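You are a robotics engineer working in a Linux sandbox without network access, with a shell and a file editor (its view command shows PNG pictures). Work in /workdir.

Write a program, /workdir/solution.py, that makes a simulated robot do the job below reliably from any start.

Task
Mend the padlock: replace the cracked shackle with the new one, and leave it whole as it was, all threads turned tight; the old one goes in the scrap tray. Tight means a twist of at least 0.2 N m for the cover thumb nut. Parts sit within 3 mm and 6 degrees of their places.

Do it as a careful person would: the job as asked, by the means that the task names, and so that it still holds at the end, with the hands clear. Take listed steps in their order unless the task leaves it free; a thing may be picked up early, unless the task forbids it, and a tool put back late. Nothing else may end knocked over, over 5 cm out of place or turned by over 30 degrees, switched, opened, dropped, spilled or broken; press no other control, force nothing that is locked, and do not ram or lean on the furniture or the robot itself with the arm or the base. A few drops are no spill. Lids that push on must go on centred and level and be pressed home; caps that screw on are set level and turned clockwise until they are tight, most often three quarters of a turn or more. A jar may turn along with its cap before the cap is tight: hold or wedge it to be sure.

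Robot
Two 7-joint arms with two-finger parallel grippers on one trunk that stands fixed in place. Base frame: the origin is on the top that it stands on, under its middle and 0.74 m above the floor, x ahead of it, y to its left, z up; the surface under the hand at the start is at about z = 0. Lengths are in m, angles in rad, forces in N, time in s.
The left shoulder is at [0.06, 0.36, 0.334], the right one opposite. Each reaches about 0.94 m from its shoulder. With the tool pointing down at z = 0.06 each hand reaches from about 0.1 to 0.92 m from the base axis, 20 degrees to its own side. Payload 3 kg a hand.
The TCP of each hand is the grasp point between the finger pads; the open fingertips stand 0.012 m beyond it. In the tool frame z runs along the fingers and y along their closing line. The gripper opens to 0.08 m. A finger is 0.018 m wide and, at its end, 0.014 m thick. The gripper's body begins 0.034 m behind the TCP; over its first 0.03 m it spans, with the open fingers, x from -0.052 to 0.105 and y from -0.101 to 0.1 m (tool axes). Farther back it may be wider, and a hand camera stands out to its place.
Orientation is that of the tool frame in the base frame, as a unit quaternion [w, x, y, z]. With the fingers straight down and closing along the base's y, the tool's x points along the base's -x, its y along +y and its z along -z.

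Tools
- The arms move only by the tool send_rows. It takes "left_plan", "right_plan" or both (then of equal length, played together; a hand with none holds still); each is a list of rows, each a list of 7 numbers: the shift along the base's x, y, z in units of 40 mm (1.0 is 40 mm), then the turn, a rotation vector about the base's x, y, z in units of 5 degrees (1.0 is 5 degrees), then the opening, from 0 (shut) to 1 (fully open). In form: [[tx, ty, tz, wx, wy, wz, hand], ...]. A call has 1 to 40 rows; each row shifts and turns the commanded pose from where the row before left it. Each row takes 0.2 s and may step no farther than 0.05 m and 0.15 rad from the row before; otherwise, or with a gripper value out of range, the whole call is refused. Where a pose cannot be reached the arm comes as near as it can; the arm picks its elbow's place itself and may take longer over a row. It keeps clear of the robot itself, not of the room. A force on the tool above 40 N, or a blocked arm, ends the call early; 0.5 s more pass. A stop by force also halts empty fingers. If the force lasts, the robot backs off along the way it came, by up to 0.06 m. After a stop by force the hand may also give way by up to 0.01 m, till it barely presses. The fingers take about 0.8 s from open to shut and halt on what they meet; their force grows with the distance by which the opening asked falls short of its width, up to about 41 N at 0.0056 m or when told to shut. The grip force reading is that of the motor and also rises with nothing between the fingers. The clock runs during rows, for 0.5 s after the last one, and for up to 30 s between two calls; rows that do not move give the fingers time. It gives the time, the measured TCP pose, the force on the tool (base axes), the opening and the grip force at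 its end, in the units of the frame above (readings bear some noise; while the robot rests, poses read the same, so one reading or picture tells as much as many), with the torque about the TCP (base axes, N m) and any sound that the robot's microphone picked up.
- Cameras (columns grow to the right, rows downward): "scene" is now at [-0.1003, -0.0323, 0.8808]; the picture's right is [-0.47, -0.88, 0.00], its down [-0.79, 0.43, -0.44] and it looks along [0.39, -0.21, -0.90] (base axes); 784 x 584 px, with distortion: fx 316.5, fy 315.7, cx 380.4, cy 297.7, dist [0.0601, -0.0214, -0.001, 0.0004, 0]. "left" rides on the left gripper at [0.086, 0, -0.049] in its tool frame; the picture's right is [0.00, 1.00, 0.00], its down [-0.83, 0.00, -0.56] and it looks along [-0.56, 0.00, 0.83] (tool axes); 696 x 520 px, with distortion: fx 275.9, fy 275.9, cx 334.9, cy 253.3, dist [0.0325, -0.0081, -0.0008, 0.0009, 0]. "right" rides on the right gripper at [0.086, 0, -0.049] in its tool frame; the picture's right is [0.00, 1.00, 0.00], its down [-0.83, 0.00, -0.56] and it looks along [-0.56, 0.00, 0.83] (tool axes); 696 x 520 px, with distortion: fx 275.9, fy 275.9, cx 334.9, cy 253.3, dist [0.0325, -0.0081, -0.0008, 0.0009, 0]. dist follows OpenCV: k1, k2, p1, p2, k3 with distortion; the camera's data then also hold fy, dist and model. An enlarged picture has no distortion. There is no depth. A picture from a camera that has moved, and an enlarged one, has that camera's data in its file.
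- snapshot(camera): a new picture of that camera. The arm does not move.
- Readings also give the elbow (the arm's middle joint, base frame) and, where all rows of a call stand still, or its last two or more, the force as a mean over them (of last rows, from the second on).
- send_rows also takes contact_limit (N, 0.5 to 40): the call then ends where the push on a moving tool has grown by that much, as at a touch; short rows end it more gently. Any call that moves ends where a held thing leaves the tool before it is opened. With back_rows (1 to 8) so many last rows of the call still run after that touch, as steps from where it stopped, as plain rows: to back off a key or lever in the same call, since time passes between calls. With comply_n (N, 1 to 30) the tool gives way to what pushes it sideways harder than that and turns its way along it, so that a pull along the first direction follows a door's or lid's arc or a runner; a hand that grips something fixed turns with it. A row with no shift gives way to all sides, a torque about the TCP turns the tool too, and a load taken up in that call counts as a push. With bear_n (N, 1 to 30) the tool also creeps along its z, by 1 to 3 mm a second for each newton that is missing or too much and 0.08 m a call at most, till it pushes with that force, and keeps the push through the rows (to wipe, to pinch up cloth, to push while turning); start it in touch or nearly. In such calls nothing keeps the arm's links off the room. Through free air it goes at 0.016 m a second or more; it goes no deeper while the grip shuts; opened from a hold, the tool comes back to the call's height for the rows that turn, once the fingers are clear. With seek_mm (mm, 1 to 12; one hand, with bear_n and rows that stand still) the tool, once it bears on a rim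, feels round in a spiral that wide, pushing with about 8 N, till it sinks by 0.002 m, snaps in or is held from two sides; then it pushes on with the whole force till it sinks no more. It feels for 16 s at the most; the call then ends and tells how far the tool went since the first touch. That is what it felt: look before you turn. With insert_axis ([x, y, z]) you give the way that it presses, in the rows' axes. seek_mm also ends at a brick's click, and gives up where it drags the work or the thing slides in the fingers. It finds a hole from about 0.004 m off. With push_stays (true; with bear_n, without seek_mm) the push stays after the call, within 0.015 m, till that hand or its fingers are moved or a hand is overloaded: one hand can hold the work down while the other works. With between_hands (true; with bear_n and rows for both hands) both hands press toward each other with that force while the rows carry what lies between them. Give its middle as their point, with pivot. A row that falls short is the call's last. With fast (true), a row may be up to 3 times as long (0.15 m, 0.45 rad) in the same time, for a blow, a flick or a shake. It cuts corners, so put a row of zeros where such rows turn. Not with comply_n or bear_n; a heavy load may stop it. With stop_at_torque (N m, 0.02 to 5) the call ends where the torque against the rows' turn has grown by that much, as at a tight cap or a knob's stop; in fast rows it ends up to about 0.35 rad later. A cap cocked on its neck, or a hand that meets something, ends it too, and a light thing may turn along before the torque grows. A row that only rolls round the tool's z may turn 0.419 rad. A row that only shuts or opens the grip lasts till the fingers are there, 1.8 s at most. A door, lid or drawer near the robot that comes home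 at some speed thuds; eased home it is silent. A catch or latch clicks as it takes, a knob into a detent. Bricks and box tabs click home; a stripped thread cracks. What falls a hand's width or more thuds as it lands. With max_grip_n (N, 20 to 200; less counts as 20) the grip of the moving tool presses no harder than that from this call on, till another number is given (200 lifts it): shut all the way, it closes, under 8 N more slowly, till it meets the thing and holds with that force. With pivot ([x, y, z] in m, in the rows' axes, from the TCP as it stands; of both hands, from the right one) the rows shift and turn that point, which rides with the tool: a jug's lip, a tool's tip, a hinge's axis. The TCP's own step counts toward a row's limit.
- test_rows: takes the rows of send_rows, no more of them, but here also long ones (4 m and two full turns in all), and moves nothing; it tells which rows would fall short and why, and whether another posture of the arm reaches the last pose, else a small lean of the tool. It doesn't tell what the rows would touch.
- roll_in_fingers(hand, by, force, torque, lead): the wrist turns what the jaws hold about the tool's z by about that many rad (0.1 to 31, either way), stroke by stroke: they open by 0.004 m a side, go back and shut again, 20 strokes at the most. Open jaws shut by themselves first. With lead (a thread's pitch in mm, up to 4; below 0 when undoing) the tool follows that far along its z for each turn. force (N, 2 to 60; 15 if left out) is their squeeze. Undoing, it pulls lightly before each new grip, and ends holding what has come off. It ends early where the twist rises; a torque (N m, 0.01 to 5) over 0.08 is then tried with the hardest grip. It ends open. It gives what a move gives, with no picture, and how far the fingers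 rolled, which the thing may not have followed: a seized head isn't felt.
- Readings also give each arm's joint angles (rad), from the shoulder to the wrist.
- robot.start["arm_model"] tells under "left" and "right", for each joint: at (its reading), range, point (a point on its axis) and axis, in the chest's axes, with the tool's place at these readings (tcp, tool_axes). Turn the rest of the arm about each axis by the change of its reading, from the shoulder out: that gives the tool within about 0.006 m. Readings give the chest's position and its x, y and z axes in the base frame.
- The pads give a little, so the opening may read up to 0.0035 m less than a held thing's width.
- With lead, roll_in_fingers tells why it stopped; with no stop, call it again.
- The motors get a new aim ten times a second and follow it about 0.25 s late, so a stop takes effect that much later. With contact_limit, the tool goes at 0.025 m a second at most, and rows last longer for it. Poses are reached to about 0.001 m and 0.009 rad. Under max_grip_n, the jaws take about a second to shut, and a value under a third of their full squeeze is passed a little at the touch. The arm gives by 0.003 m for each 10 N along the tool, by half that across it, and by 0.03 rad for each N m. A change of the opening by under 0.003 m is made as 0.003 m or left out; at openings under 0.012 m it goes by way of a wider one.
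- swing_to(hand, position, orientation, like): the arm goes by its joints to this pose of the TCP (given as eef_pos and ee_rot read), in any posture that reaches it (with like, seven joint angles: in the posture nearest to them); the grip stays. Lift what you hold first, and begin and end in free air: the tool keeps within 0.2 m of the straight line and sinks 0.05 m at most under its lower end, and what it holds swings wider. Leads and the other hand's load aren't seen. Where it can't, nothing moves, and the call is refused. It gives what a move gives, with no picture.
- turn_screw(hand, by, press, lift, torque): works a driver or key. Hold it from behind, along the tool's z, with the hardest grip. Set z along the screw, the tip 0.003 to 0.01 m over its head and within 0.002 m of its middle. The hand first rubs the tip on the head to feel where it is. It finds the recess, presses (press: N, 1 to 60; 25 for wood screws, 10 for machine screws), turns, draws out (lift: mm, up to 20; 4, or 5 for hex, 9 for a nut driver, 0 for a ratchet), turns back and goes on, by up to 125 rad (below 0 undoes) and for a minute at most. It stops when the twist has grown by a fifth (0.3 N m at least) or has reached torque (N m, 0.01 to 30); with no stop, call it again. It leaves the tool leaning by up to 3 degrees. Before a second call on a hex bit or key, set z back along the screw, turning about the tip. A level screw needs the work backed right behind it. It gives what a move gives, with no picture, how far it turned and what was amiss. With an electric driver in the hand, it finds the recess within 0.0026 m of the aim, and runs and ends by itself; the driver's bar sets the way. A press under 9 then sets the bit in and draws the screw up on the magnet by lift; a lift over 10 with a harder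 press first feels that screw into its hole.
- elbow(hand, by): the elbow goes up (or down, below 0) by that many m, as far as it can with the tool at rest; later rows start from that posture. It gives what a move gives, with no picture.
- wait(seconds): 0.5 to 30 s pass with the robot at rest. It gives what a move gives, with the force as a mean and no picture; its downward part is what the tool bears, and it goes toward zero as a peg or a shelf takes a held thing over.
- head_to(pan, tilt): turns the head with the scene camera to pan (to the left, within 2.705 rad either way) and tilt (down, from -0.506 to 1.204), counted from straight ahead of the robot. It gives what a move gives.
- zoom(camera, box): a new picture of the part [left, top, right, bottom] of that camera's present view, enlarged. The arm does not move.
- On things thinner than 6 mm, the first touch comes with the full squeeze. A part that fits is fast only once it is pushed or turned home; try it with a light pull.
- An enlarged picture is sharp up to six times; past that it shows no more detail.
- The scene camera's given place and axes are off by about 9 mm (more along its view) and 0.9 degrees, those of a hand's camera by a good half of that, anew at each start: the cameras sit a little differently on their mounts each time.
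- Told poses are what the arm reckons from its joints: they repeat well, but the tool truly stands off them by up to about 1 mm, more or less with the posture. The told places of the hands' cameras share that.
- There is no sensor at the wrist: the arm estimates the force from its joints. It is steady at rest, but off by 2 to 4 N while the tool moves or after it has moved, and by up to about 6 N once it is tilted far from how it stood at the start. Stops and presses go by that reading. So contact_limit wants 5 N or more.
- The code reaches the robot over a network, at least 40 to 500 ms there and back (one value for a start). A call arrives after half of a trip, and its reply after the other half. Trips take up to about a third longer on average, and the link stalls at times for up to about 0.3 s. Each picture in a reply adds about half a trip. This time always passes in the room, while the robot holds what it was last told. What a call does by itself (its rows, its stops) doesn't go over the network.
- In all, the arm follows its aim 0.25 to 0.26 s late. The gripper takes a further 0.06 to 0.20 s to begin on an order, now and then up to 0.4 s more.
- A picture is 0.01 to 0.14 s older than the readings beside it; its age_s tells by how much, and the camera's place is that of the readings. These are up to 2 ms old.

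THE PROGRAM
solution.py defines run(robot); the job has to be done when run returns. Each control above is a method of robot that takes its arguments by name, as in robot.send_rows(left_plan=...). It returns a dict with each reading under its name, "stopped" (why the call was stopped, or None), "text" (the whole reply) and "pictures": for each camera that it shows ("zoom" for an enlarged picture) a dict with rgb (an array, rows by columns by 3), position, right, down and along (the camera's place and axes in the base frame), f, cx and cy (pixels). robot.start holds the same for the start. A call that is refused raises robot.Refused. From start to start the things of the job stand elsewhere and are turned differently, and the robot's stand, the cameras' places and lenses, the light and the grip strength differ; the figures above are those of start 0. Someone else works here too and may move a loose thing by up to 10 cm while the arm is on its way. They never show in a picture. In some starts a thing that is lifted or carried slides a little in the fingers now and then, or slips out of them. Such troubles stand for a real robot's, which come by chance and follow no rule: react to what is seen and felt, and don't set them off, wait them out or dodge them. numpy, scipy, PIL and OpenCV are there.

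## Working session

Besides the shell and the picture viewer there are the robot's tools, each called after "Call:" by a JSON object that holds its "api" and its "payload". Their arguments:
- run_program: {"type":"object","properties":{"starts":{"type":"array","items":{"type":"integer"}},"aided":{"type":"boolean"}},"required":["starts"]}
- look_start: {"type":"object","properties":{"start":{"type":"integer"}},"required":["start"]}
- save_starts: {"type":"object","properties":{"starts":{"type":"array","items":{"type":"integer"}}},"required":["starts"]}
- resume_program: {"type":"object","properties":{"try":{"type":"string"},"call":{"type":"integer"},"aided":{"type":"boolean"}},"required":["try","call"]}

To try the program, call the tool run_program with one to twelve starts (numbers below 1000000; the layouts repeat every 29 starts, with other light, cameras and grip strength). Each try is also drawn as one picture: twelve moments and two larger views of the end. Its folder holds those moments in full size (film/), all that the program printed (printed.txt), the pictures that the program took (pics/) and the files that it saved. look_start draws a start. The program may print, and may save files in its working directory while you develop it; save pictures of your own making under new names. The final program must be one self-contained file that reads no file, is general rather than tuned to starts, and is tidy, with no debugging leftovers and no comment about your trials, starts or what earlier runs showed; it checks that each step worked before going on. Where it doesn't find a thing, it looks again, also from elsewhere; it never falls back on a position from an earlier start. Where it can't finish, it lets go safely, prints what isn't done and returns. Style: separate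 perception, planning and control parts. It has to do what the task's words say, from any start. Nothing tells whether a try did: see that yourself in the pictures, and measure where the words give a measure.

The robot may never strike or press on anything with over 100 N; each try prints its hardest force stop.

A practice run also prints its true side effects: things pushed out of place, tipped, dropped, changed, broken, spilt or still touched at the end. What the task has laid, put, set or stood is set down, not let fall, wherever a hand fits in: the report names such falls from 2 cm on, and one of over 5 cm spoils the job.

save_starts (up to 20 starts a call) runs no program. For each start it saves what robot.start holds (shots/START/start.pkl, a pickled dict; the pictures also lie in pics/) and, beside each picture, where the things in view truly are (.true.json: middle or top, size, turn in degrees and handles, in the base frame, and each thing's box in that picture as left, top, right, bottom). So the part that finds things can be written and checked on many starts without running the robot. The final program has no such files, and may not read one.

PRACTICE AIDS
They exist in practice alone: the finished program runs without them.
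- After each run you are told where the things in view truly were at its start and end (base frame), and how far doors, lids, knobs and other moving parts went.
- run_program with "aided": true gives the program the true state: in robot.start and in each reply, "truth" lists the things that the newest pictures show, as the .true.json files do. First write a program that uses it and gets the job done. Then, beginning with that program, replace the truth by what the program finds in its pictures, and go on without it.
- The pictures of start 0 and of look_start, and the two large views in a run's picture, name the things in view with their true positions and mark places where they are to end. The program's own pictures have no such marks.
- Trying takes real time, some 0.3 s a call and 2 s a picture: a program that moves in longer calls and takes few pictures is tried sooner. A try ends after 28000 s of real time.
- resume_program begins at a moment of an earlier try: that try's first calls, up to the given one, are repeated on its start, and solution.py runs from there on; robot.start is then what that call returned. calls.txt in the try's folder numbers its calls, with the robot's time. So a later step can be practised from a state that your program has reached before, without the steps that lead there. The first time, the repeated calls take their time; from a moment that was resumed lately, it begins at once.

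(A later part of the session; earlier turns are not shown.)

View /workdir/m.png

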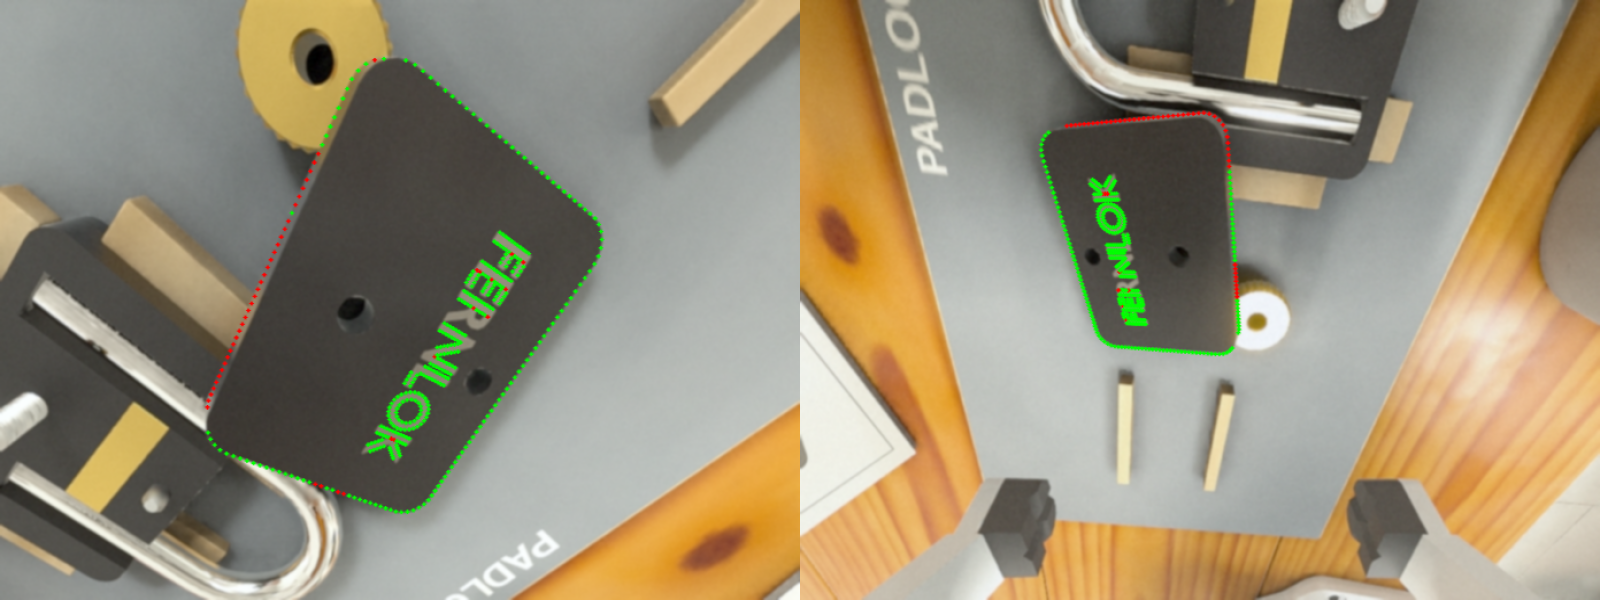

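```bash
cd /workdir && awk '$1>296 && $1<352' runs/020_start21/log.txt | cut -c1-200; echo ......; awk '$1>440' runs/020_start21/log.txt | cut -c1-230 | head -60
```

```text
 298.2    . 218 l 27  (249.5 780.0 319.9) yaw 59.8 tilt 0.1 F [0.9, 1.0, 0.1] Mz 0.22 gap 0.08 0.1 q7 34  
 298.2    # 219 snapshot {'camera': 'scene'}
 298.2 fit_leaning scrap tray 1 views (181.6 -204.1 35.0) yaw -0.5 tilt 0.0 sup 0.85
 298.2 recognise scrap tray -> (181.6 -204.1 35.0) yaw -0.5 tilt 0.0 sup 0.84 flat 
 298.2 note_tray True (178.0 -203.6 35.0) yaw -0.3 tilt 0.0
 303.0    . 220 r 20  (194.8 -0.4 150.2) yaw 45.2 tilt 0.3 F [0.1, -0.4, 1.5] Mz 0.15 gap 0.08 0.0 q7 23  
 304.7    . 222 r 5  (282.9 118.0 106.5) yaw 45.2 tilt 0.2 F [-2.0, -0.5, 0.7] Mz 0.11 gap 0.08 0.0 q7 20  
 304.7    # 223 zoom {'camera': 'right', 'box': [171, 89, 493, 330]}
 304.7 fit_leaning new shackle 1 views (276.1 127.4 16.4) yaw 89.5 tilt 17.3 sup 0.99
 304.7 recognise new shackle -> (276.1 127.4 16.4) yaw 89.5 tilt 17.3 sup 0.99 spot 0.025
 304.7 examine new shackle 1 views (276.1 127.4 16.4) yaw 89.5 tilt 17.3 sup 0.99
 304.7 locate === new shackle (276.1 127.4 16.4) yaw 89.5 tilt 17.3 sup 0.99
 304.7 plan_grips new shackle ['[22.  0.  0.] w10 2.90 (276.3 149.3 26.9) yaw -0.5']
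 307.4    . 225 r 9  (276.7 148.9 72.5) yaw -0.7 tilt 0.3 F [-1.0, 0.0, -0.7] Mz 0.1 gap 0.0246 0.1 q7 65  
 307.4    # 226 zoom {'camera': 'right', 'box': [114, 169, 384, 370]}
 307.4 fit_leaning new shackle 2 views (276.3 127.7 15.8) yaw 89.8 tilt 17.0 sup 0.74
 307.4 recognise new shackle -> (276.3 127.7 15.8) yaw 89.8 tilt 17.0 sup 0.74 spot 0.033
 307.4 examine new shackle 2 views (276.3 127.7 15.8) yaw 89.8 tilt 17.0 sup 0.74
 308.9    . 227 r 1  (275.6 149.7 71.0) yaw -0.2 tilt 0.4 F [-2.0, -1.1, -0.5] Mz 0.17 gap 0.0246 0.0 q7 64  
 309.6    . 228 r 1  (277.1 150.0 71.8) yaw -0.2 tilt 0.3 F [-1.7, -0.1, -0.1] Mz 0.03 gap 0.0246 0.0 q7 64  
 310.4    . 229 r 1  (276.1 149.6 70.8) yaw -0.2 tilt 0.5 F [-2.5, -0.6, 1.3] Mz 0.15 gap 0.0246 0.0 q7 64  
 312.8    . 230 r 9 {'contact_limit': 6} (275.7 149.9 38.9) yaw -0.2 tilt 0.4 F [-1.7, -1.3, 1.3] Mz 0.18 gap 0.0246 0.0 q7 63  
 316.0    . 231 r 13 {'contact_limit': 6} (277.0 149.3 25.5) yaw -0.2 tilt 0.3 F [0.3, -0.4, 1.1] Mz 0.14 gap 0.0246 0.1 q7 64  
 316.0 sink True goal (276.4 149.6 26.4) yaw -0.2 off [ 0.6 -0.3 -0.9]
 317.2    . 232 r 2  (277.0 149.4 25.5) yaw -0.2 tilt 0.3 F [0.3, 0.0, 0.9] Mz 0.1 gap 0.0122 38.3 q7 64  
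 317.2 PRINT Trying again: the fingers did not close on the new shackle.
 318.2    . 233 r 1  (277.0 149.4 25.5) yaw -0.2 tilt 0.3 F [0.4, -0.4, 0.8] Mz 0.12 gap 0.0223 0.1 q7 64  
 319.4    . 234 r 3  (277.7 149.4 90.2) yaw -0.3 tilt 0.4 F [1.2, 0.7, -0.1] Mz -0.05 gap 0.0223 0.0 q7 64  
 321.1    . 236 r 5  (320.9 110.0 102.0) yaw -0.2 tilt 0.4 F [-0.9, -0.2, 1.3] Mz -0.05 gap 0.08 0.0 q7 58  
 321.1    # 237 zoom {'camera': 'right', 'box': [132, 0, 531, 298]}
 321.1       TRUTH new shackle [0.277, 0.112, 0.014] 1.0 17
 321.1 fit_leaning new shackle 1 views (276.5 129.3 16.0) yaw 89.4 tilt 16.9 sup 0.75
 321.1 recognise new shackle -> (276.5 129.3 16.0) yaw 89.4 tilt 16.9 sup 0.75 spot 0.042
 321.1 examine new shackle 1 views (276.5 129.3 16.0) yaw 89.4 tilt 16.9 sup 0.75
 321.1 locate === new shackle (276.5 129.3 16.0) yaw 89.4 tilt 16.9 sup 0.75
 321.1 plan_grips new shackle ['[22.  0.  0.] w10 2.90 (276.8 151.2 26.6) yaw -0.6']
 323.2    . 239 r 5  (276.4 151.6 71.1) yaw -0.7 tilt 0.3 F [-2.0, -0.8, 2.1] Mz 0.16 gap 0.0241 0.0 q7 65  
 323.2    # 240 zoom {'camera': 'right', 'box': [113, 171, 382, 372]}
 323.2 fit_leaning new shackle 2 views (276.6 129.2 15.3) yaw 89.4 tilt 16.9 sup 0.74
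 323.2 recognise new shackle -> (276.6 129.2 15.3) yaw 89.4 tilt 16.9 sup 0.74 spot 0.029
 323.2 examine new shackle 2 views (276.6 129.2 15.3) yaw 89.4 tilt 16.9 sup 0.74
 324.7    . 241 r 1  (277.5 151.7 71.3) yaw -0.7 tilt 0.4 F [-2.5, -0.7, 1.8] Mz 0.03 gap 0.0241 0.1 q7 64  
 325.5    . 242 r 1  (276.4 150.6 71.6) yaw -0.2 tilt 0.4 F [-0.7, 0.9, 0.2] Mz 0.21 gap 0.0241 0.0 q7 64  
 326.3    . 243 r 1  (277.3 151.3 70.0) yaw -0.7 tilt 0.3 F [-0.4, -1.2, 2.0] Mz 0.14 gap 0.0241 0.0 q7 64  
 328.7    . 244 r 9 {'contact_limit': 6} (277.3 151.3 38.0) yaw -0.7 tilt 0.4 F [0.1, -0.1, 0.3] Mz 0.08 gap 0.0241 0.1 q7 64  
 331.9    . 245 r 13 {'contact_limit': 6} (277.2 150.8 25.8) yaw -0.7 tilt 0.4 F [-0.1, -1.0, 2.4] Mz 0.23 gap 0.0241 0.1 q7 63  
 331.9 sink True goal (276.9 151.1 25.8) yaw -0.6 off [ 0.3 -0.3 -0. ]
 333.1    . 246 r 2  (277.3 150.8 25.7) yaw -0.7 tilt 0.4 F [0.1, -0.8, 2.3] Mz 0.22 gap 0.012 37.9 q7 63  
 333.1 PRINT Trying again: the fingers did not close on the new shackle.
 334.1    . 247 r 1  (277.3 150.9 25.6) yaw -0.7 tilt 0.4 F [-0.5, -0.8, 2.3] Mz 0.21 gap 0.0221 0.0 q7 63  
 335.3    . 248 r 3  (277.4 150.9 90.5) yaw -0.7 tilt 0.2 F [-1.7, -0.1, 0.2] Mz 0.07 gap 0.0221 0.0 q7 65  
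 337.0    . 250 r 5  (321.2 111.6 102.5) yaw -0.7 tilt 0.3 F [-0.2, 0.3, -1.2] Mz 0.12 gap 0.08 0.0 q7 58  
 337.0    # 251 zoom {'camera': 'right', 'box': [133, 0, 531, 297]}
 337.0       TRUTH new shackle [0.277, 0.113, 0.014] 1.0 17
 337.0 fit_leaning new shackle 1 views (276.6 130.2 16.2) yaw 88.9 tilt 16.9 sup 0.75
 337.0 recognise new shackle -> (276.6 130.2 16.2) yaw 88.9 tilt 16.9 sup 0.75 spot 0.049
 337.0 examine new shackle 1 views (276.6 130.2 16.2) yaw 88.9 tilt 16.9 sup 0.75
 337.0 locate === new shackle (276.6 130.2 16.2) yaw 88.9 tilt 16.9 sup 0.75
 337.0 plan_grips new shackle ['[22.  0.  0.] w10 2.90 (277.1 152.1 26.7) yaw -1.1']
 339.0    . 253 r 5  (276.9 152.7 70.9) yaw -1.1 tilt 0.2 F [-0.4, -0.2, -0.7] Mz 0.12 gap 0.0235 0.0 q7 66  
 339.0    # 254 zoom {'camera': 'right', 'box': [111, 171, 381, 373]}
 339.0 fit_leaning new shackle 2 views (276.8 130.3 15.2) yaw 88.9 tilt 16.9 sup 0.71
 339.0 recognise new shackle -> (276.8 130.3 15.2) yaw 88.9 tilt 16.9 sup 0.71 spot 0.034
 339.0 examine new shackle 2 views (276.8 130.3 15.2) yaw 88.9 tilt 16.9 sup 0.71
 340.5    . 255 r 1  (277.2 151.5 71.2) yaw -1.1 tilt 0.3 F [0.1, -0.1, 0.1] Mz 0.2 gap 0.0235 0.1 q7 66  
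 341.3    . 256 r 1  (277.0 152.8 70.1) yaw -1.1 tilt 0.3 F [-1.6, -2.0, -0.2] Mz -0.02 gap 0.0235 0.0 q7 65  
 342.1    . 257 r 1  (277.1 151.7 71.3) yaw -1.1 tilt 0.2 F [-0.9, -2.5, 0.2] Mz -0.11 gap 0.0235 0.1 q7 65  
 344.5    . 258 r 9 {'contact_limit': 6} (277.5 153.0 37.8) yaw -1.3 tilt 0.2 F [-1.5, -0.8, 2.5] Mz 0.16 gap 0.0235 0.0 q7 65  
 347.7    . 259 r 13 {'contact_limit': 6} (277.7 151.9 25.8) yaw -1.3 tilt 0.2 F [-0.9, 0.8, 0.8] Mz 0.0 gap 0.0235 0.0 q7 65  
 347.7 sink True goal (277.2 152.2 25.7) yaw -1.1 off [ 0.5 -0.3  0.1]
 349.1    . 260 r 2  (277.8 152.0 25.7) yaw -0.7 tilt 0.2 F [-1.2, 0.3, -0.2] Mz 0.01 gap 0.0122 38.4 q7 65  
 349.1 PRINT Trying again: the fingers did not close on the new shackle.
 350.1    . 261 r 1  (277.7 152.0 25.7) yaw -0.7 tilt 0.2 F [-1.6, 0.2, -0.3] Mz 0.01 gap 0.0221 0.0 q7 65  
 351.3    . 262 r 3  (277.1 151.8 90.2) yaw -0.7 tilt 0.2 F [-0.2, 0.1, -1.5] Mz -0.03 gap 0.0221 0.0 q7 65  
......
 440.2    . 335 l 9 {'contact_limit': 6} (277.7 156.8 37.6) yaw -7.6 tilt 0.3 F [1.9, 1.4, 1.3] Mz 0.33 gap 0.0244 0.1 q7 -25  
 443.2    . 336 l 12 {'contact_limit': 6} (277.8 156.6 25.9) yaw -7.1 tilt 0.6 F [1.3, 1.6, 0.3] Mz 0.16 gap 0.0244 0.1 q7 -26  
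 443.2 sink True goal (277.8 156.7 26.0) yaw -7.2 off [-0.  -0.1 -0.1]
 444.4    . 337 l 2  (277.8 156.6 25.9) yaw -7.1 tilt 0.6 F [1.5, 1.9, 0.5] Mz 0.11 gap 0.0122 38.2 q7 -26  
 444.4 PRINT Trying again: the fingers did not close on the new shackle.
 445.4    . 338 l 1  (277.8 156.6 25.8) yaw -7.1 tilt 0.6 F [1.4, 1.8, 0.2] Mz 0.14 gap 0.0221 0.0 q7 -26  
 446.6    . 339 l 3  (277.9 156.3 89.5) yaw -7.1 tilt 0.3 F [0.7, 2.2, -1.5] Mz 0.14 gap 0.0221 0.0 q7 -11  
 448.3    . 341 l 5  (317.6 112.4 107.3) yaw -7.1 tilt 0.4 F [0.6, 1.9, -0.1] Mz 0.17 gap 0.08 0.0 q7 -5  
 448.3    # 342 zoom {'camera': 'left', 'box': [164, 0, 551, 288]}
 448.3       TRUTH new shackle [0.273, 0.12, 0.013] -6.0 17
 448.3 fit_leaning new shackle 1 views (274.9 136.1 15.9) yaw 81.9 tilt 16.8 sup 0.90
 448.3 recognise new shackle -> (274.9 136.1 15.9) yaw 81.9 tilt 16.8 sup 0.90 spot 0.034
 448.3 examine new shackle 1 views (274.9 136.1 15.9) yaw 81.9 tilt 16.8 sup 0.90
 448.3 locate === new shackle (274.9 136.1 15.9) yaw 81.9 tilt 16.8 sup 0.90
 448.3    ? 343 left hand would fall short: row 3 (row 3: the arm would meet the robot's body; short by 0.066 m and 0.262 rad; another posture of the arm reaches the 
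 448.3    ? 344 left hand would fall short: row 3, 4, 5 (row 3: the arm would meet the robot's body; short by 0.066 m and 0.0 rad; another posture of the arm reaches 
 448.3    ? 345 left hand would fall short: row 3, 4, 5 (row 3: the arm would meet the robot's body; short by 0.066 m and 0.0 rad; another posture of the arm reaches 
 448.3    ? 346 left hand would fall short: row 6, 7 (row 6: the arm would meet the robot's body; short by 0.065 m and 0.0 rad; another posture of the arm reaches the
 450.9    . 347 l 8  (244.2 45.1 150.8) yaw -29.9 tilt 0.2 F [1.1, -0.3, -0.6] Mz 0.04 gap 0.08 0.1 q7 -21  
 451.6    . 348 l 27  (244.1 45.3 151.8) yaw -29.8 tilt 0.2 F [0.9, -0.7, 0.0] Mz 0.11 gap 0.08 0.1 q7 -21  
 451.6    # 349 snapshot {'camera': 'scene'}
 451.6 fit_leaning scrap tray 1 views (181.4 -203.7 35.0) yaw -0.3 tilt 0.0 sup 0.86
 451.6 recognise scrap tray -> (181.4 -203.7 35.0) yaw -0.3 tilt 0.0 sup 0.86 flat 
 451.6 note_tray True (178.0 -203.6 35.0) yaw -0.3 tilt 0.0
 455.0    . 350 r 20  (302.4 -91.3 319.9) yaw 33.7 tilt 0.2 F [0.4, -0.2, 0.1] Mz 0.01 gap 0.08 0.0 q7 20  
 455.0    ? 351 right hand would fall short: row 1, 2, 3 (row 1: the arm would meet the other arm; short by 0.082 m and 0.105 rad; no clear posture reaches the last p
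 455.0    ? 352 right hand would fall short: row 1, 2, 3, 4 (row 1: the arm would meet the other arm; short by 0.082 m and 0.0 rad; no clear posture reaches the last 
 455.0    ? 353 right hand would fall short: row 1, 2, 3, 4 (row 1: the arm would meet the other arm; short by 0.082 m and 0.0 rad; no clear posture reaches the last 
 455.0    ? 354 right hand would fall short: row 2, 3, 4, 5 (row 2: the arm would meet the other arm; short by 0.059 m and 0.0 rad; no clear posture reaches the last 
 458.5    . 355 r 10  (292.1 -82.4 148.7) yaw 34.1 tilt 1.3 F [0.0, 0.9, 0.1] Mz 0.01 gap 0.08 0.0 q7 41 stopped in row 7 (left hand): the force on the tool passed its limit at 50 N (the readings are from after the stop) (hand on 
 458.5 PRINT Trying again: the right arm was stopped on its way.
 459.8    . 356 r 1  (292.3 -82.6 148.6) yaw 34.0 tilt 1.3 F [0.9, -1.3, -2.1] Mz 0.0 gap 0.08 0.0 q7 41  
 461.3    . 357 r 2  (292.6 -82.9 148.9) yaw 33.8 tilt 0.3 F [1.0, -1.3, 0.0] Mz -0.04 gap 0.08 0.1 q7 42  
 461.3    ? 358 right hand would fall short: row 1, 2, 3, 4 (row 1: the arm would meet the other arm; short by 0.029 m and 0.0 rad; no clear posture reaches the last 
 461.3    ? 359 right hand would fall short: row 1, 2, 3, 4, 5 (row 1: the arm would meet the other arm; short by 0.029 m and 0.0 rad; no clear posture reaches the la
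 461.3    ? 360 right hand would fall short: row 1, 2, 3, 4, 5 (row 1: the arm would meet the other arm; short by 0.029 m and 0.0 rad; no clear posture reaches the la
 461.3    ? 361 right hand would fall short: row 2, 4, 5, 6, 7 (row 2: the arm would meet the other arm; short by 0.054 m and 0.0 rad; no clear posture reaches the la
 462.9    . 362 r 4  (287.8 -78.8 148.0) yaw 34.0 tilt 0.9 F [-1.9, 1.2, -2.1] Mz 0.11 gap 0.08 0.0 q7 42 stopped in row 2 (right hand): the force on the tool passed its limit at 49 N (the readings are from after the stop) (hand o
 462.9 PRINT Trying again: the right arm was stopped on its way.
 464.7    . 363 r 1  (288.2 -78.7 148.3) yaw 34.0 tilt 0.9 F [-0.4, 0.7, -0.5] Mz 0.0 gap 0.08 0.0 q7 42  
 465.7    . 364 r 2  (288.6 -78.4 148.5) yaw 33.9 tilt 0.3 F [1.1, -0.5, -0.6] Mz 0.03 gap 0.08 0.1 q7 43  
 465.7    ? 365 right hand would fall short: row 2, 3, 4, 5 (row 2: the arm would meet the other arm; short by 0.061 m and 0.0 rad; no clear posture reaches the last 
 465.7    ? 366 right hand would fall short: row 2, 3, 4 (row 2: the arm would meet the other arm; short by 0.061 m and 0.105 rad; no clear posture reaches the last p
 465.7    ? 367 right hand would fall short: row 2, 3, 4, 5 (row 2: the arm would meet the other arm; short by 0.061 m and 0.0 rad; no clear posture reaches the last 
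 465.7    ? 368 right hand would fall short: row 2, 4, 5, 6, 7 (row 2: the arm would meet the other arm; short by 0.027 m and 0.0 rad; no clear posture reaches the la
 467.6    . 369 r 6  (285.8 -75.6 148.7) yaw 34.0 tilt 0.4 F [-1.0, 0.3, 0.1] Mz 0.0 gap 0.08 0.1 q7 43 stopped in row 4 (left hand): the force on the tool passed its limit at 54 N (the readings are from after the stop) (hand on t
 467.6 PRINT Trying again: the right arm was stopped on its way.
 469.4    . 370 r 1  (285.8 -75.6 148.7) yaw 34.1 tilt 0.4 F [-1.2, 1.1, 0.7] Mz 0.06 gap 0.08 0.1 q7 43  
 470.4    . 371 r 2  (285.8 -75.6 148.7) yaw 34.1 tilt 0.4 F [-1.2, 1.0, 0.7] Mz 0.05 gap 0.08 0.2 q7 43  
 470.4    ? 372 right hand would fall short: row 2, 3, 4 (row 2: the arm would meet the other arm; short by 0.054 m and 0.087 rad; no clear posture reaches the last p
 470.4    ? 373 right hand would fall short: row 2, 3, 4, 5 (row 2: the arm would meet the other arm; short by 0.054 m and 0.0 rad; no clear posture reaches the last 
 470.4    ? 374 right hand would fall short: row 2, 3, 4, 5 (row 2: the arm would meet the other arm; short by 0.054 m and 0.0 rad; no clear posture reaches the last 
 470.4    ? 375 right hand would fall short: row 4, 5, 6, 7 (row 4: the arm would meet the other arm; short by 0.041 m and 0.0 rad; no clear posture reaches the last 
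 471.9    . 376 r 4  (282.2 -70.0 147.3) yaw 33.0 tilt 0.5 F [1.0, 1.2, 0.8] Mz 0.11 gap 0.08 0.1 q7 43 stopped in row 2 (left hand): the force on the tool passed its limit at 68 N (the readings are from after the stop) (hand on t
 471.9 PRINT Trying again: the right arm was stopped on its way.
 473.2    . 377 r 1  (282.2 -70.0 147.3) yaw 33.0 tilt 0.5 F [0.2, -0.1, -0.1] Mz 0.05 gap 0.08 0.2 q7 43  
 474.7    . 378 r 2  (282.1 -70.0 147.3) yaw 33.0 tilt 0.1 F [0.2, -0.6, -1.2] Mz 0.06 gap 0.08 0.1 q7 44  
 474.7    ? 379 right hand would fall short: row 2, 3, 4 (row 2: the arm would meet the other arm; short by 0.053 m and 0.105 rad; no clear posture reaches the last p
 474.7    ? 380 right hand would fall short: row 2, 3, 4, 5 (row 2: the arm would meet the other arm; short by 0.055 m and 0.0 rad; no clear posture reaches the last 
 474.7    ? 381 right hand would fall short: row 2, 3, 4, 5 (row 2: the arm would meet the other arm; short by 0.055 m and 0.0 rad; no clear posture reaches the last 
```

```bash
cd /workdir && awk '$1>385 && $1<470' runs/020_start16/log.txt | cut -c1-220 | grep -v "follow_part\|fit_leaning"; grep -n "passed its limit" runs/020_start16/log.txt | cut -c1-400
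```

```text
 387.5    . 296 r 25 {'contact_limit': 6} (158.6 -29.6 42.2) yaw 90.8 tilt 0.5 F [0.1, -0.6, -2.8] Mz 0.22 gap 0.0555 43.9 q7 3 stopped in row 24 (right hand): the force on the tool changed by as much as was asked; the c
 387.5 sink True goal (158.6 -30.4 40.0) yaw 90.6 off [-0.   0.8  2.2]
 388.6    . 297 r 1  (158.6 -29.6 42.2) yaw 90.8 tilt 0.5 F [0.1, -0.5, -0.8] Mz 0.21 gap 0.0673 0.1 q7 3  
 389.8    . 298 r 3  (158.5 -30.0 86.8) yaw 90.8 tilt 0.2 F [0.6, -0.8, 0.1] Mz 0.04 gap 0.0673 0.0 q7 -16  
 389.8 fit_in True
 391.4    . 300 r 5  (158.3 15.7 101.5) yaw 90.8 tilt 0.2 F [0.0, -0.1, -2.7] Mz 0.05 gap 0.0802 0.2 q7 -12  
 391.4    # 301 zoom {'camera': 'right', 'box': [125, 0, 539, 309]}
 391.4       TRUTH padlock cover [0.158, -0.03, 0.031] -90.0 0
 391.4 recognise cover -> (158.8 -29.5 35.0) yaw 0.8 tilt 0.0 sup 0.96 flat 
 391.4 examine cover 1 views (158.8 -29.5 35.0) yaw 0.8 tilt 0.0 sup 0.96 flat
 391.4 locate === cover (158.8 -29.5 35.0) yaw 0.8 tilt 0.0 sup 0.96 flat
 393.1    . 303 r 4  (193.0 105.0 87.5) yaw 90.9 tilt 0.1 F [-0.4, -1.3, -1.5] Mz 0.05 gap 0.0802 0.1 q7 -4  
 393.1    # 304 zoom {'camera': 'right', 'box': [217, 99, 444, 269]}
 393.1 recognise thumb nut -> (195.0 60.0 24.0) yaw 0.1 tilt 0.0 sup 0.91 flat 
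 393.1 examine thumb nut 1 views (195.0 60.0 24.0) yaw 0.1 tilt 0.0 sup 0.91 flat
 393.1 locate === thumb nut (195.0 60.0 24.0) yaw 0.1 tilt 0.0 sup 0.91 flat
 393.1 plan_grips thumb nut ['[0 0 0] w26 0.00 (195.0 60.0 26.5) yaw 90.1', '[0 0 0] w26 0.00 (195.0 60.0 26.5) yaw 105.1', '[0 0 0] w26 0.00 (195.0 60.0 26.5) yaw 75.1']
 394.6    . 306 r 3  (195.1 59.4 71.8) yaw 89.9 tilt 0.4 F [0.3, 0.5, -0.3] Mz 0.16 gap 0.0399 0.1 q7 -3  
 394.6    # 307 zoom {'camera': 'right', 'box': [274, 246, 390, 333]}
 394.6 recognise thumb nut -> (194.8 60.2 24.0) yaw 0.1 tilt 0.0 sup 0.85 flat 
 394.6 examine thumb nut 2 views (194.8 60.2 24.0) yaw 0.1 tilt 0.0 sup 0.85 flat
 395.7    . 308 r 1  (195.3 60.4 71.6) yaw 89.9 tilt 0.4 F [-1.4, 0.7, -0.6] Mz 0.16 gap 0.0399 0.0 q7 -4  
 396.5    . 309 r 1  (194.8 60.4 71.5) yaw 90.4 tilt 0.3 F [-1.7, 0.6, 0.1] Mz 0.16 gap 0.0399 0.1 q7 -3  
 398.8    . 310 r 9 {'contact_limit': 6} (194.8 60.4 37.5) yaw 90.2 tilt 0.2 F [-0.8, 1.3, 0.2] Mz 0.08 gap 0.0399 0.1 q7 1  
 401.8    . 311 r 12 {'contact_limit': 6} (194.3 60.3 27.2) yaw 90.2 tilt 0.0 F [-0.6, 0.9, 1.2] Mz 0.14 gap 0.0399 0.0 q7 3  
 401.8 sink True goal (194.8 60.2 26.5) yaw 90.1 off [-0.5  0.1  0.7]
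 403.2    . 312 r 2  (194.2 60.3 27.2) yaw 90.2 tilt 0.2 F [-0.6, 0.9, 1.5] Mz 0.13 gap 0.0251 44.0 q7 3  
 403.2    # 313 zoom {'camera': 'right', 'box': [271, 325, 388, 413]}
 403.2       TRUTH cover thumb nut [0.194, 0.059, 0.018] -54.0 0
 403.2 review_load IN HAND True seen (-0.9 0.6 -2.6) yaw -90.0 tilt 0.9 | held (-0.1 0.0 -3.2) yaw -90.0 tilt 0.0
 405.0    . 314 r 4 {'contact_limit': 12} (194.1 60.5 35.4) yaw 90.2 tilt 0.5 F [0.1, -0.3, -0.8] Mz -0.04 gap 0.0251 44.2 q7 2  
 405.0    # 315 zoom {'camera': 'right', 'box': [271, 325, 390, 413]}
 405.0       TRUTH cover thumb nut [0.194, 0.059, 0.026] -54.0 1
 405.0 review_load IN HAND True seen (-0.9 0.6 -2.6) yaw -90.0 tilt 0.9 | held (-0.1 0.0 -3.2) yaw -90.0 tilt 0.0
 407.9    . 317 r 9  (132.4 24.4 71.9) yaw 116.1 tilt 0.3 F [0.3, 1.0, -0.8] Mz 0.03 gap 0.0247 44.6 q7 -21  
 407.9    # 318 zoom {'camera': 'right', 'box': [134, 0, 530, 296]}
 407.9       TRUTH cover thumb nut [0.132, 0.024, 0.062] -28.0 0
 407.9 measure_lock (158.3 -29.8 27.0) yaw 0.7 tilt 0.0
 409.6    . 320 r 5  (147.2 -29.7 66.3) yaw 116.1 tilt 0.3 F [-0.9, 0.0, 0.5] Mz 0.02 gap 0.0247 44.0 q7 -25  
 409.6    # 321 zoom {'camera': 'right', 'box': [272, 325, 391, 413]}
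 409.6       TRUTH cover thumb nut [0.147, -0.03, 0.057] -28.0 0
 409.6 review_load IN HAND True seen (-0.9 0.6 -2.6) yaw -90.0 tilt 0.9 | held (-0.1 0.0 -3.2) yaw -90.0 tilt 0.0
 412.8    . 322 r 12 {'contact_limit': 6} (147.4 -29.2 57.2) yaw 116.1 tilt 0.3 F [-0.9, -1.2, 1.1] Mz 0.05 gap 0.0247 44.0 q7 -20 stopped in row 12 (right hand): the force on the tool changed by as much as was asked; th
 412.8 sink True goal (147.3 -29.9 55.2) yaw 116.2 off [0.1 0.7 2. ]
 413.7    . 323 r 1  (147.4 -29.2 57.2) yaw 116.1 tilt 0.3 F [-0.5, -0.4, -0.5] Mz 0.04 gap 0.0357 0.1 q7 -20  
 414.9    . 324 r 3  (147.4 -30.2 101.6) yaw 116.1 tilt 0.4 F [-0.8, 1.0, -0.5] Mz 0.04 gap 0.0357 0.1 q7 -47  
 414.9 fit_in True
 418.1    . 326 r 13  (146.7 -28.7 93.9) yaw 25.9 tilt 0.4 F [-1.1, 0.1, -0.4] Mz 0.03 gap 0.0802 0.1 q7 46  
 418.1    # 327 zoom {'camera': 'right', 'box': [224, 218, 413, 360]}
 418.1       TRUTH padlock cover [0.158, -0.03, 0.031] -89.0 0
 418.1       TRUTH cover thumb nut [0.147, -0.03, 0.047] -28.0 0
 423.9    . 329 r 25  (146.9 -28.3 93.9) yaw -153.7 tilt 0.2 F [0.2, -1.7, -0.1] Mz 0.14 gap 0.0802 0.1 q7 -133  
 423.9    # 330 zoom {'camera': 'right', 'box': [236, 178, 454, 340]}
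 423.9 measure_lock (158.6 -30.0 27.0) yaw 1.3 tilt 0.0
 423.9 gauge_nut (147.4 -29.7 54.3) yaw 26.1 tilt 0.3 sup 0.99
 423.9 locate === thumb nut (147.4 -29.7 54.3) yaw 26.1 tilt 0.3 sup 0.99
 427.0    . 332 r 11  (147.9 -30.2 101.5) yaw -98.0 tilt 0.1 F [1.1, 2.5, 0.6] Mz 0.03 gap 0.0376 0.1 q7 -193  
 428.0    . 333 r 2  (146.8 -29.7 76.2) yaw -97.5 tilt 0.3 F [1.3, 0.3, 1.9] Mz 0.13 gap 0.0376 0.0 q7 -178  
 428.7    . 334 r 1  (147.9 -29.6 76.1) yaw -97.7 tilt 0.1 F [1.6, 0.6, 1.3] Mz 0.13 gap 0.0376 0.2 q7 -179  
 429.5    . 335 r 1  (147.0 -29.6 77.0) yaw -98.1 tilt 0.4 F [0.6, -0.4, 0.0] Mz 0.15 gap 0.0376 0.0 q7 -181  
 430.7    . 336 r 3 {'contact_limit': 6} (147.1 -29.6 68.4) yaw -97.7 tilt 0.2 F [0.6, -1.7, -0.1] Mz 0.22 gap 0.0376 0.1 q7 -174  
 433.8    . 337 r 12 {'contact_limit': 6} (147.9 -29.5 56.6) yaw -97.7 tilt 0.2 F [1.3, 0.4, 0.9] Mz 0.2 gap 0.0376 0.1 q7 -165  
 433.8 sink True goal (147.4 -29.7 56.5) yaw -97.8 off [0.5 0.2 0.1]
 435.0    . 338 r 2  (147.8 -29.5 56.6) yaw -97.7 tilt 0.2 F [1.0, -0.5, 2.0] Mz 0.22 gap 0.0247 43.4 q7 -165  
 438.7    . 339 r 11 {'stop_at_torque': 0.2} (146.8 -29.9 56.2) yaw 24.0 tilt 0.3 F [-3.8, -0.2, 5.4] Mz 0.31 gap 0.0243 44.1 q7 39  
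 439.8    . 340 r 3  (146.8 -29.8 56.2) yaw 17.9 tilt 0.2 F [-3.5, -0.6, 3.2] Mz 0.35 gap 0.0243 43.6 q7 45  
 441.0    . 341 r 3  (146.8 -29.7 56.1) yaw 11.9 tilt 0.3 F [-3.9, -1.8, 6.2] Mz 0.3 gap 0.0243 44.4 q7 47  
 442.2    . 342 r 3  (146.9 -29.6 56.1) yaw 6.0 tilt 0.2 F [-3.1, -2.5, 6.0] Mz 0.27 gap 0.0243 44.4 q7 53  
 443.3    . 343 r 3  (147.0 -29.5 56.1) yaw -0.5 tilt 0.3 F [-3.6, -1.9, 5.8] Mz 0.25 gap 0.0243 44.0 q7 58  
 444.5    . 344 r 3  (147.0 -29.4 56.1) yaw -5.8 tilt 0.4 F [-5.3, -0.9, 6.6] Mz 0.14 gap 0.0243 43.9 q7 63  
 445.7    . 345 r 3  (147.1 -29.3 55.9) yaw -12.3 tilt 0.0 F [-5.2, -1.1, 2.7] Mz 0.18 gap 0.0243 44.2 q7 69  
 446.8    . 346 r 3  (147.2 -29.3 55.9) yaw -18.1 tilt 0.2 F [-2.4, 1.0, -0.2] Mz 0.23 gap 0.0243 44.5 q7 74  
 448.0    . 347 r 3  (147.2 -29.3 55.9) yaw -24.1 tilt 0.2 F [-2.0, 3.0, 0.4] Mz 0.19 gap 0.0243 43.8 q7 79  
 449.2    . 348 r 3  (147.2 -29.3 55.9) yaw -30.1 tilt 0.1 F [0.4, 2.2, 0.3] Mz 0.15 gap 0.0243 43.5 q7 84  
 449.2 firm_up idle 0.00 twist 0.32
 450.2    . 349 r 1  (147.4 -30.0 55.8) yaw -29.7 tilt 0.1 F [-0.1, -0.6, 0.5] Mz 0.06 gap 0.0384 0.1 q7 84  
 451.3    . 350 r 3  (147.8 -29.8 100.2) yaw -29.9 tilt 0.0 F [-1.2, -0.5, 1.8] Mz 0.05 gap 0.0384 0.1 q7 111  
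 453.8    . 352 r 9  (147.1 -30.0 93.3) yaw 26.2 tilt 0.3 F [-1.2, 1.4, 0.2] Mz 0.16 gap 0.0798 0.1 q7 52  
 453.8    # 353 zoom {'camera': 'right', 'box': [227, 220, 416, 361]}
 453.8       TRUTH padlock cover [0.159, -0.03, 0.031] -90.0 0
 453.8       TRUTH cover thumb nut [0.148, -0.03, 0.047] 43.0 0
 453.8       TRUTH padlock case [0.159, -0.03, 0.028] -89.0 0
 459.7    . 355 r 25  (147.6 -29.8 93.7) yaw -153.8 tilt 0.3 F [0.2, -0.8, -0.2] Mz 0.12 gap 0.0798 0.1 q7 -129  
 459.7    # 356 zoom {'camera': 'right', 'box': [234, 177, 452, 340]}
 459.7 measure_lock (158.6 -29.9 27.0) yaw 0.9 tilt 0.0
 459.7 gauge_nut (147.5 -29.6 53.4) yaw -0.0 tilt 0.0 sup 0.97
 459.7 locate === thumb nut (147.5 -29.6 53.4) yaw -0.0 tilt 0.0 sup 0.97
 459.7 PRINT Trying again: the thumb nut has not taken its thread.
 461.0    . 358 r 2  (148.0 -29.5 92.7) yaw -153.8 tilt 0.2 F [0.1, -0.9, -0.5] Mz 0.15 gap 0.0798 0.1 q7 -129  
 461.0    # 359 zoom {'camera': 'right', 'box': [233, 179, 451, 341]}
 466.8    . 361 r 25  (148.3 -29.6 92.6) yaw 26.0 tilt 0.3 F [0.4, -0.1, -0.3] Mz 0.12 gap 0.0798 0.1 q7 50  
 466.8    # 362 zoom {'camera': 'right', 'box': [226, 218, 417, 361]}
 466.8 measure_lock (159.1 -29.8 27.0) yaw 1.1 tilt 0.0
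 466.8 gauge_nut (148.0 -29.4 53.5) yaw -0.0 tilt 0.0 sup 0.97
 466.8 locate === thumb nut (148.0 -29.4 53.5) yaw -0.0 tilt 0.0 sup 0.97
444: 375.7    . 286 r 2  (111.5 71.7 26.0) yaw 90.3 tilt 0.1 F [0.0, -0.1, 0.4] Mz 0.14 gap 0.0562 6.8 q7 11 stopped in row 1 (right hand): the force on the tool passed its limit at 40 N (the readings are from after the stop); the commanded pose is now the measured one 
```

```bash
cd /workdir && for s in 0 3 4 10 15 16 19 24 27 28; do echo "== $s"; grep -B11 "firm_up" runs/020_start$s/log.txt | awk '/firm_up/{print $0; next} /Mz/{for(i=1;i<=NF;i++){if($i=="Mz")m=$(i+1); if($i=="yaw")y=$(i+1); if($i=="gap")g=$(i+2)}; printf "%s/%s%s ", y,m,($0~/stopped/?"S":"")} END{print g}'; grep "TRUTH cover thumb" runs/020_start$s/log.txt | tail -1; done
```

```text
== 0
-98.0/0.09 24.1/0.17 24.1/0.16 -97.4/0.07 -98.4/0.18 -97.9/0.16 -97.9/0.21 -138.8/0.14S -144.1/0.33 -150.1/0.62 -156.2/0.5  615.6 firm_up idle 0.04 twist 0.52
40.7
 619.1       TRUTH cover thumb nut [0.147, -0.03, 0.041] -98.0 0
== 3
-97.5/-0.19 -110.1/-0.01S -115.8/-0.21 -121.6/0.02 -127.9/-0.06 -133.8/-0.04 -139.7/-0.04 -145.6/0.05 -151.7/0.01 -157.9/0.06 -163.6/-0.08  632.4 firm_up idle 0.00 twist 0.06
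-98.0/-0.08 -165.2/-0.09S -170.9/0.1 -176.9/-0.06 176.9/0.12 171.3/0.03 165.2/0.02 159.3/-0.05 153.1/0.09 147.1/0.02 141.0/0.15  684.6 firm_up idle -0.01 twist 0.15
-97.7/0.04 172.7/-0.23S 168.2/0.24 162.2/0.39 156.1/0.35 150.1/0.3 144.0/0.1 137.5/-0.06 132.1/0.39 126.3/0.45 119.9/0.21  735.6 firm_up idle -0.01 twist 0.43
40.3
 742.3       TRUTH cover thumb nut [0.147, -0.03, 0.041] -122.0 0
== 4
-97.7/-0.01 84.7/0.21S 78.9/0.06 73.1/-0.01 67.0/0.02 60.9/-0.03 55.0/0.01 49.0/0.05 42.8/0.06 37.1/0.03 30.7/-0.01  624.3 firm_up idle 0.10 twist -0.04
-97.9/0.03 -136.6/0.07S -142.1/0.12 -148.0/0.34 -154.0/0.27 -159.7/0.34 -165.6/0.38 -171.7/0.46 -177.9/0.26 175.9/0.14 169.8/0.05  668.0 firm_up idle 0.06 twist 0.36
44.3
 673.4       TRUTH cover thumb nut [0.147, -0.03, 0.041] -180.0 0
== 10
27.9/-0.06 -7.9/0.18S -13.8/0.11 -19.8/0.13 -25.9/0.1 -31.7/-0.02 -38.0/0.08 -43.9/0.0 -49.8/0.05 -55.8/-0.07 -62.0/0.08  512.1 firm_up idle 0.01 twist 0.11
27.7/0.13 -27.7/0.09S -33.7/0.18 -39.7/0.11 -45.6/0.1 -51.7/0.01 -57.6/-0.01 -63.9/0.15 -69.8/0.12 -75.5/0.03 -81.8/0.12  529.0 firm_up idle 0.01 twist 0.15
27.7/-0.15 6.7/0.14S 0.7/0.18 -5.6/0.17 -11.3/0.14 -17.6/0.12 -23.5/0.06 -29.3/0.0 -35.4/-0.02 -41.2/0.04 -47.4/0.19  567.5 firm_up idle 0.01 twist 0.17
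27.5/-0.02 14.2/-0.08S 8.3/0.01 2.2/-0.03 -3.6/0.09 -9.6/0.2 -15.7/0.11 -21.8/0.11 -27.7/0.05 -33.6/0.08 -39.9/0.13  616.3 firm_up idle 0.02 twist 0.15
149.6/-0.14 149.7/-0.12 27.9/0.07 27.0/0.07 27.5/0.1 27.5/0.13 27.5/0.15 -140.4/-0.15S -145.4/0.37 -151.6/0.42 -157.3/0.6  638.2 firm_up idle 0.02 twist 0.49
42.0
 643.0       TRUTH cover thumb nut [0.147, -0.03, 0.041] -170.0 0
== 15
-97.4/-0.16 -155.2/-0.05S -161.0/-0.01 -167.3/0.05 -173.1/-0.05 -179.0/-0.08 175.0/-0.04 168.7/-0.01 163.0/0.01 157.2/-0.04 151.0/-0.02  489.0 firm_up idle -0.04 twist 0.07
-97.7/-0.16 107.0/-0.03S 101.2/-0.01 95.5/0.03 89.5/0.07 83.4/0.21 77.7/0.24 72.0/0.44 66.0/0.35 59.8/0.28 53.5/0.22  585.0 firm_up idle -0.03 twist 0.42
52.0
 589.2       TRUTH cover thumb nut [0.147, -0.03, 0.041] 173.0 0
== 16
-97.7/0.22 24.0/0.31 17.9/0.35 11.9/0.3 6.0/0.27 -0.5/0.25 -5.8/0.14 -12.3/0.18 -18.1/0.23 -24.1/0.19 -30.1/0.15  449.2 firm_up idle 0.00 twist 0.32
-98.1/-0.01 -148.3/0.1S -154.1/-0.06 -160.3/-0.11 -166.0/-0.08 -172.0/-0.11 -178.3/-0.06 175.9/0.02 169.9/0.08 163.8/0.15 157.6/0.08  576.4 firm_up idle 0.07 twist 0.04
-97.7/-0.05 -128.0/0.09S -133.9/0.09 -139.8/0.06 -145.6/0.17 -151.6/0.12 -157.9/0.14 -163.6/0.1 -169.7/0.22 -175.5/0.15 178.2/0.12  604.5 firm_up idle 0.15 twist 0.05
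-97.5/0.04 -138.8/0.23S -144.7/0.13 -150.3/0.18 -156.8/0.23 -162.6/0.13 -168.9/0.14 -174.7/0.17 179.4/0.16 173.2/0.13 167.4/0.11  622.0 firm_up idle 0.15 twist 0.06
-97.9/0.06 -131.6/0.03S -137.4/0.08 -143.4/0.09 -149.3/0.08 -155.2/0.11 -161.4/0.19 -167.3/0.18 -173.5/0.21 -179.5/0.23 174.7/0.15  666.2 firm_up idle 0.15 twist 0.07
-97.9/0.05 148.9/0.13S 142.9/0.03 137.1/0.09 130.9/0.13 125.2/0.17 118.9/0.12 113.3/0.05 107.0/0.13 101.2/0.15 94.9/0.16  696.5 firm_up idle 0.15 twist 0.02
-97.7/0.01 111.1/0.19S 104.8/0.15 98.9/0.08 93.0/0.11 86.8/0.14 81.1/0.22 75.0/0.17 69.1/0.12 63.0/0.33 57.2/0.22  716.7 firm_up idle 0.15 twist 0.12
-97.5/0.23 -102.2/0.15S -107.6/0.23 -113.7/0.26 -119.6/0.26 -125.2/0.47 -131.1/0.44 -137.2/0.38 -143.3/0.35 -149.8/0.34 -155.9/0.23  732.9 firm_up idle 0.15 twist 0.30
43.4
 736.5       TRUTH cover thumb nut [0.147, -0.03, 0.041] 93.0 0
== 19
-97.6/-0.08 -138.3/-0.26S -143.2/0.21 -149.1/0.28 -155.0/0.27 -161.0/0.32 -167.4/0.14 -173.6/0.05 -179.7/0.0 175.1/0.21 169.1/0.32  663.0 firm_up idle -0.04 twist 0.36
40.2
 666.9       TRUTH cover thumb nut [0.147, -0.03, 0.041] -17.0 0
== 24
-96.9/-0.02 -121.4/0.05S -127.1/-0.04 -133.2/0.14 -139.4/0.12 -145.3/-0.06 -151.1/0.02 -157.2/0.07 -163.2/0.1 -169.3/0.05 -175.2/0.06  521.2 firm_up idle 0.12 twist 0.01
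-97.4/-0.06 -118.5/0.15S -124.5/0.05 -130.3/0.12 -136.8/0.01 -142.7/0.06 -148.4/-0.08 -154.3/-0.06 -160.5/0.1 -166.4/0.19 -172.4/0.24  539.5 firm_up idle 0.12 twist 0.10
-97.3/-0.08 -110.9/0.08S -116.7/0.17 -122.6/-0.01 -128.6/0.12 -134.5/0.15 -140.8/-0.04 -146.8/0.11 -152.8/-0.07 -158.7/-0.06 -164.7/-0.04  589.4 firm_up idle 0.11 twist 0.05
-97.7/-0.01 -162.9/0.18S -168.9/-0.03 -174.8/-0.03 179.1/0.0 173.1/-0.04 167.1/0.11 161.4/-0.06 154.9/0.11 149.0/-0.07 143.2/0.09  627.4 firm_up idle 0.08 twist 0.03
143.2/0.07 -97.3/0.11 -98.2/0.17 -98.2/0.16 83.4/0.16S 78.0/0.21 72.2/0.71 66.0/0.36  638.6 firm_up idle 0.08 twist 0.45
38.0
 643.0       TRUTH cover thumb nut [0.147, -0.03, 0.041] 62.0 0
== 27
-98.3/-0.1 -127.4/0.09S -133.5/0.04 -139.4/0.0 -145.6/-0.05 -151.5/-0.06 -157.7/0.1 -163.7/0.01 -169.6/-0.02 -175.4/-0.01 178.2/0.03  605.1 firm_up idle 0.08 twist -0.01
-97.5/0.0 98.4/0.07S 92.4/0.11 86.5/0.24 80.6/0.22 74.9/0.33 68.9/0.42 62.9/0.34 56.4/0.34 50.6/0.36 44.9/0.41  662.4 firm_up idle 0.08 twist 0.33
41.4
 666.8       TRUTH cover thumb nut [0.147, -0.03, 0.041] 123.0 0
== 28
-97.9/0.0 -173.5/0.26S -179.5/-0.02 174.2/0.22 168.3/-0.03 162.5/0.09 156.3/0.14 150.2/0.06 144.5/0.15 138.4/0.29 132.4/0.25  621.6 firm_up idle 0.00 twist 0.27
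-97.9/0.02 -133.2/0.21S -139.1/0.21 -145.1/-0.05 -151.4/0.08 -157.2/0.11 -163.3/0.04 -169.0/0.13 -175.3/0.13 179.0/0.16 172.8/0.01  643.4 firm_up idle 0.00 twist 0.18
-97.9/0.09 106.3/0.01S 100.7/-0.02 94.5/0.18 88.5/0.05 82.7/0.19 76.5/0.08 70.7/-0.09 64.5/-0.02 58.8/0.09 52.7/0.01  670.3 firm_up idle 0.00 twist 0.18
-98.1/0.06 163.3/0.23S 157.6/0.13 151.4/0.22 145.1/0.06 139.3/0.1 133.2/0.11 127.4/0.19 121.3/0.02 115.2/0.03 109.4/-0.14  696.3 firm_up idle 0.00 twist 0.21
-97.9/-0.05 -126.8/0.1S -133.0/0.28 -138.7/0.22 -144.7/0.14 -150.7/0.07 -156.7/0.02 -162.8/0.15 -168.9/0.02 -174.8/0.1 179.3/-0.02  747.1 firm_up idle 0.04 twist 0.21
-97.9/-0.06 -118.2/0.16S -124.1/0.11 -129.9/0.06 -136.1/0.19 -142.1/0.12 -148.1/0.15 -154.3/0.09 -160.2/0.01 -166.0/0.19 -172.2/0.2  772.0 firm_up idle 0.04 twist 0.15
-97.5/0.06 153.1/0.04S 147.2/0.02 141.2/0.02 135.0/0.0 129.3/0.01 123.3/0.11 117.3/0.0 111.1/0.08 105.3/0.04 99.3/0.08  825.7 firm_up idle 0.04 twist 0.06
-98.0/0.03 -121.3/0.08S -127.5/0.2 -133.6/0.1 -139.7/0.03 -145.4/0.12 -151.3/0.04 -157.4/0.19 -163.7/0.06 -169.2/0.06 -175.3/-0.03  849.2 firm_up idle 0.04 twist 0.15
-97.9/0.13 23.9/0.27 24.0/0.26 -97.5/-0.1 -97.9/-0.1 -121.6/0.01S -126.8/0.31 -132.7/0.36 -138.4/0.27 -144.6/0.49 -150.2/0.54  874.4 firm_up idle 0.04 twist 0.47
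50.2
 880.4       TRUTH cover thumb nut [0.147, -0.03, 0.041] -100.0 0
```

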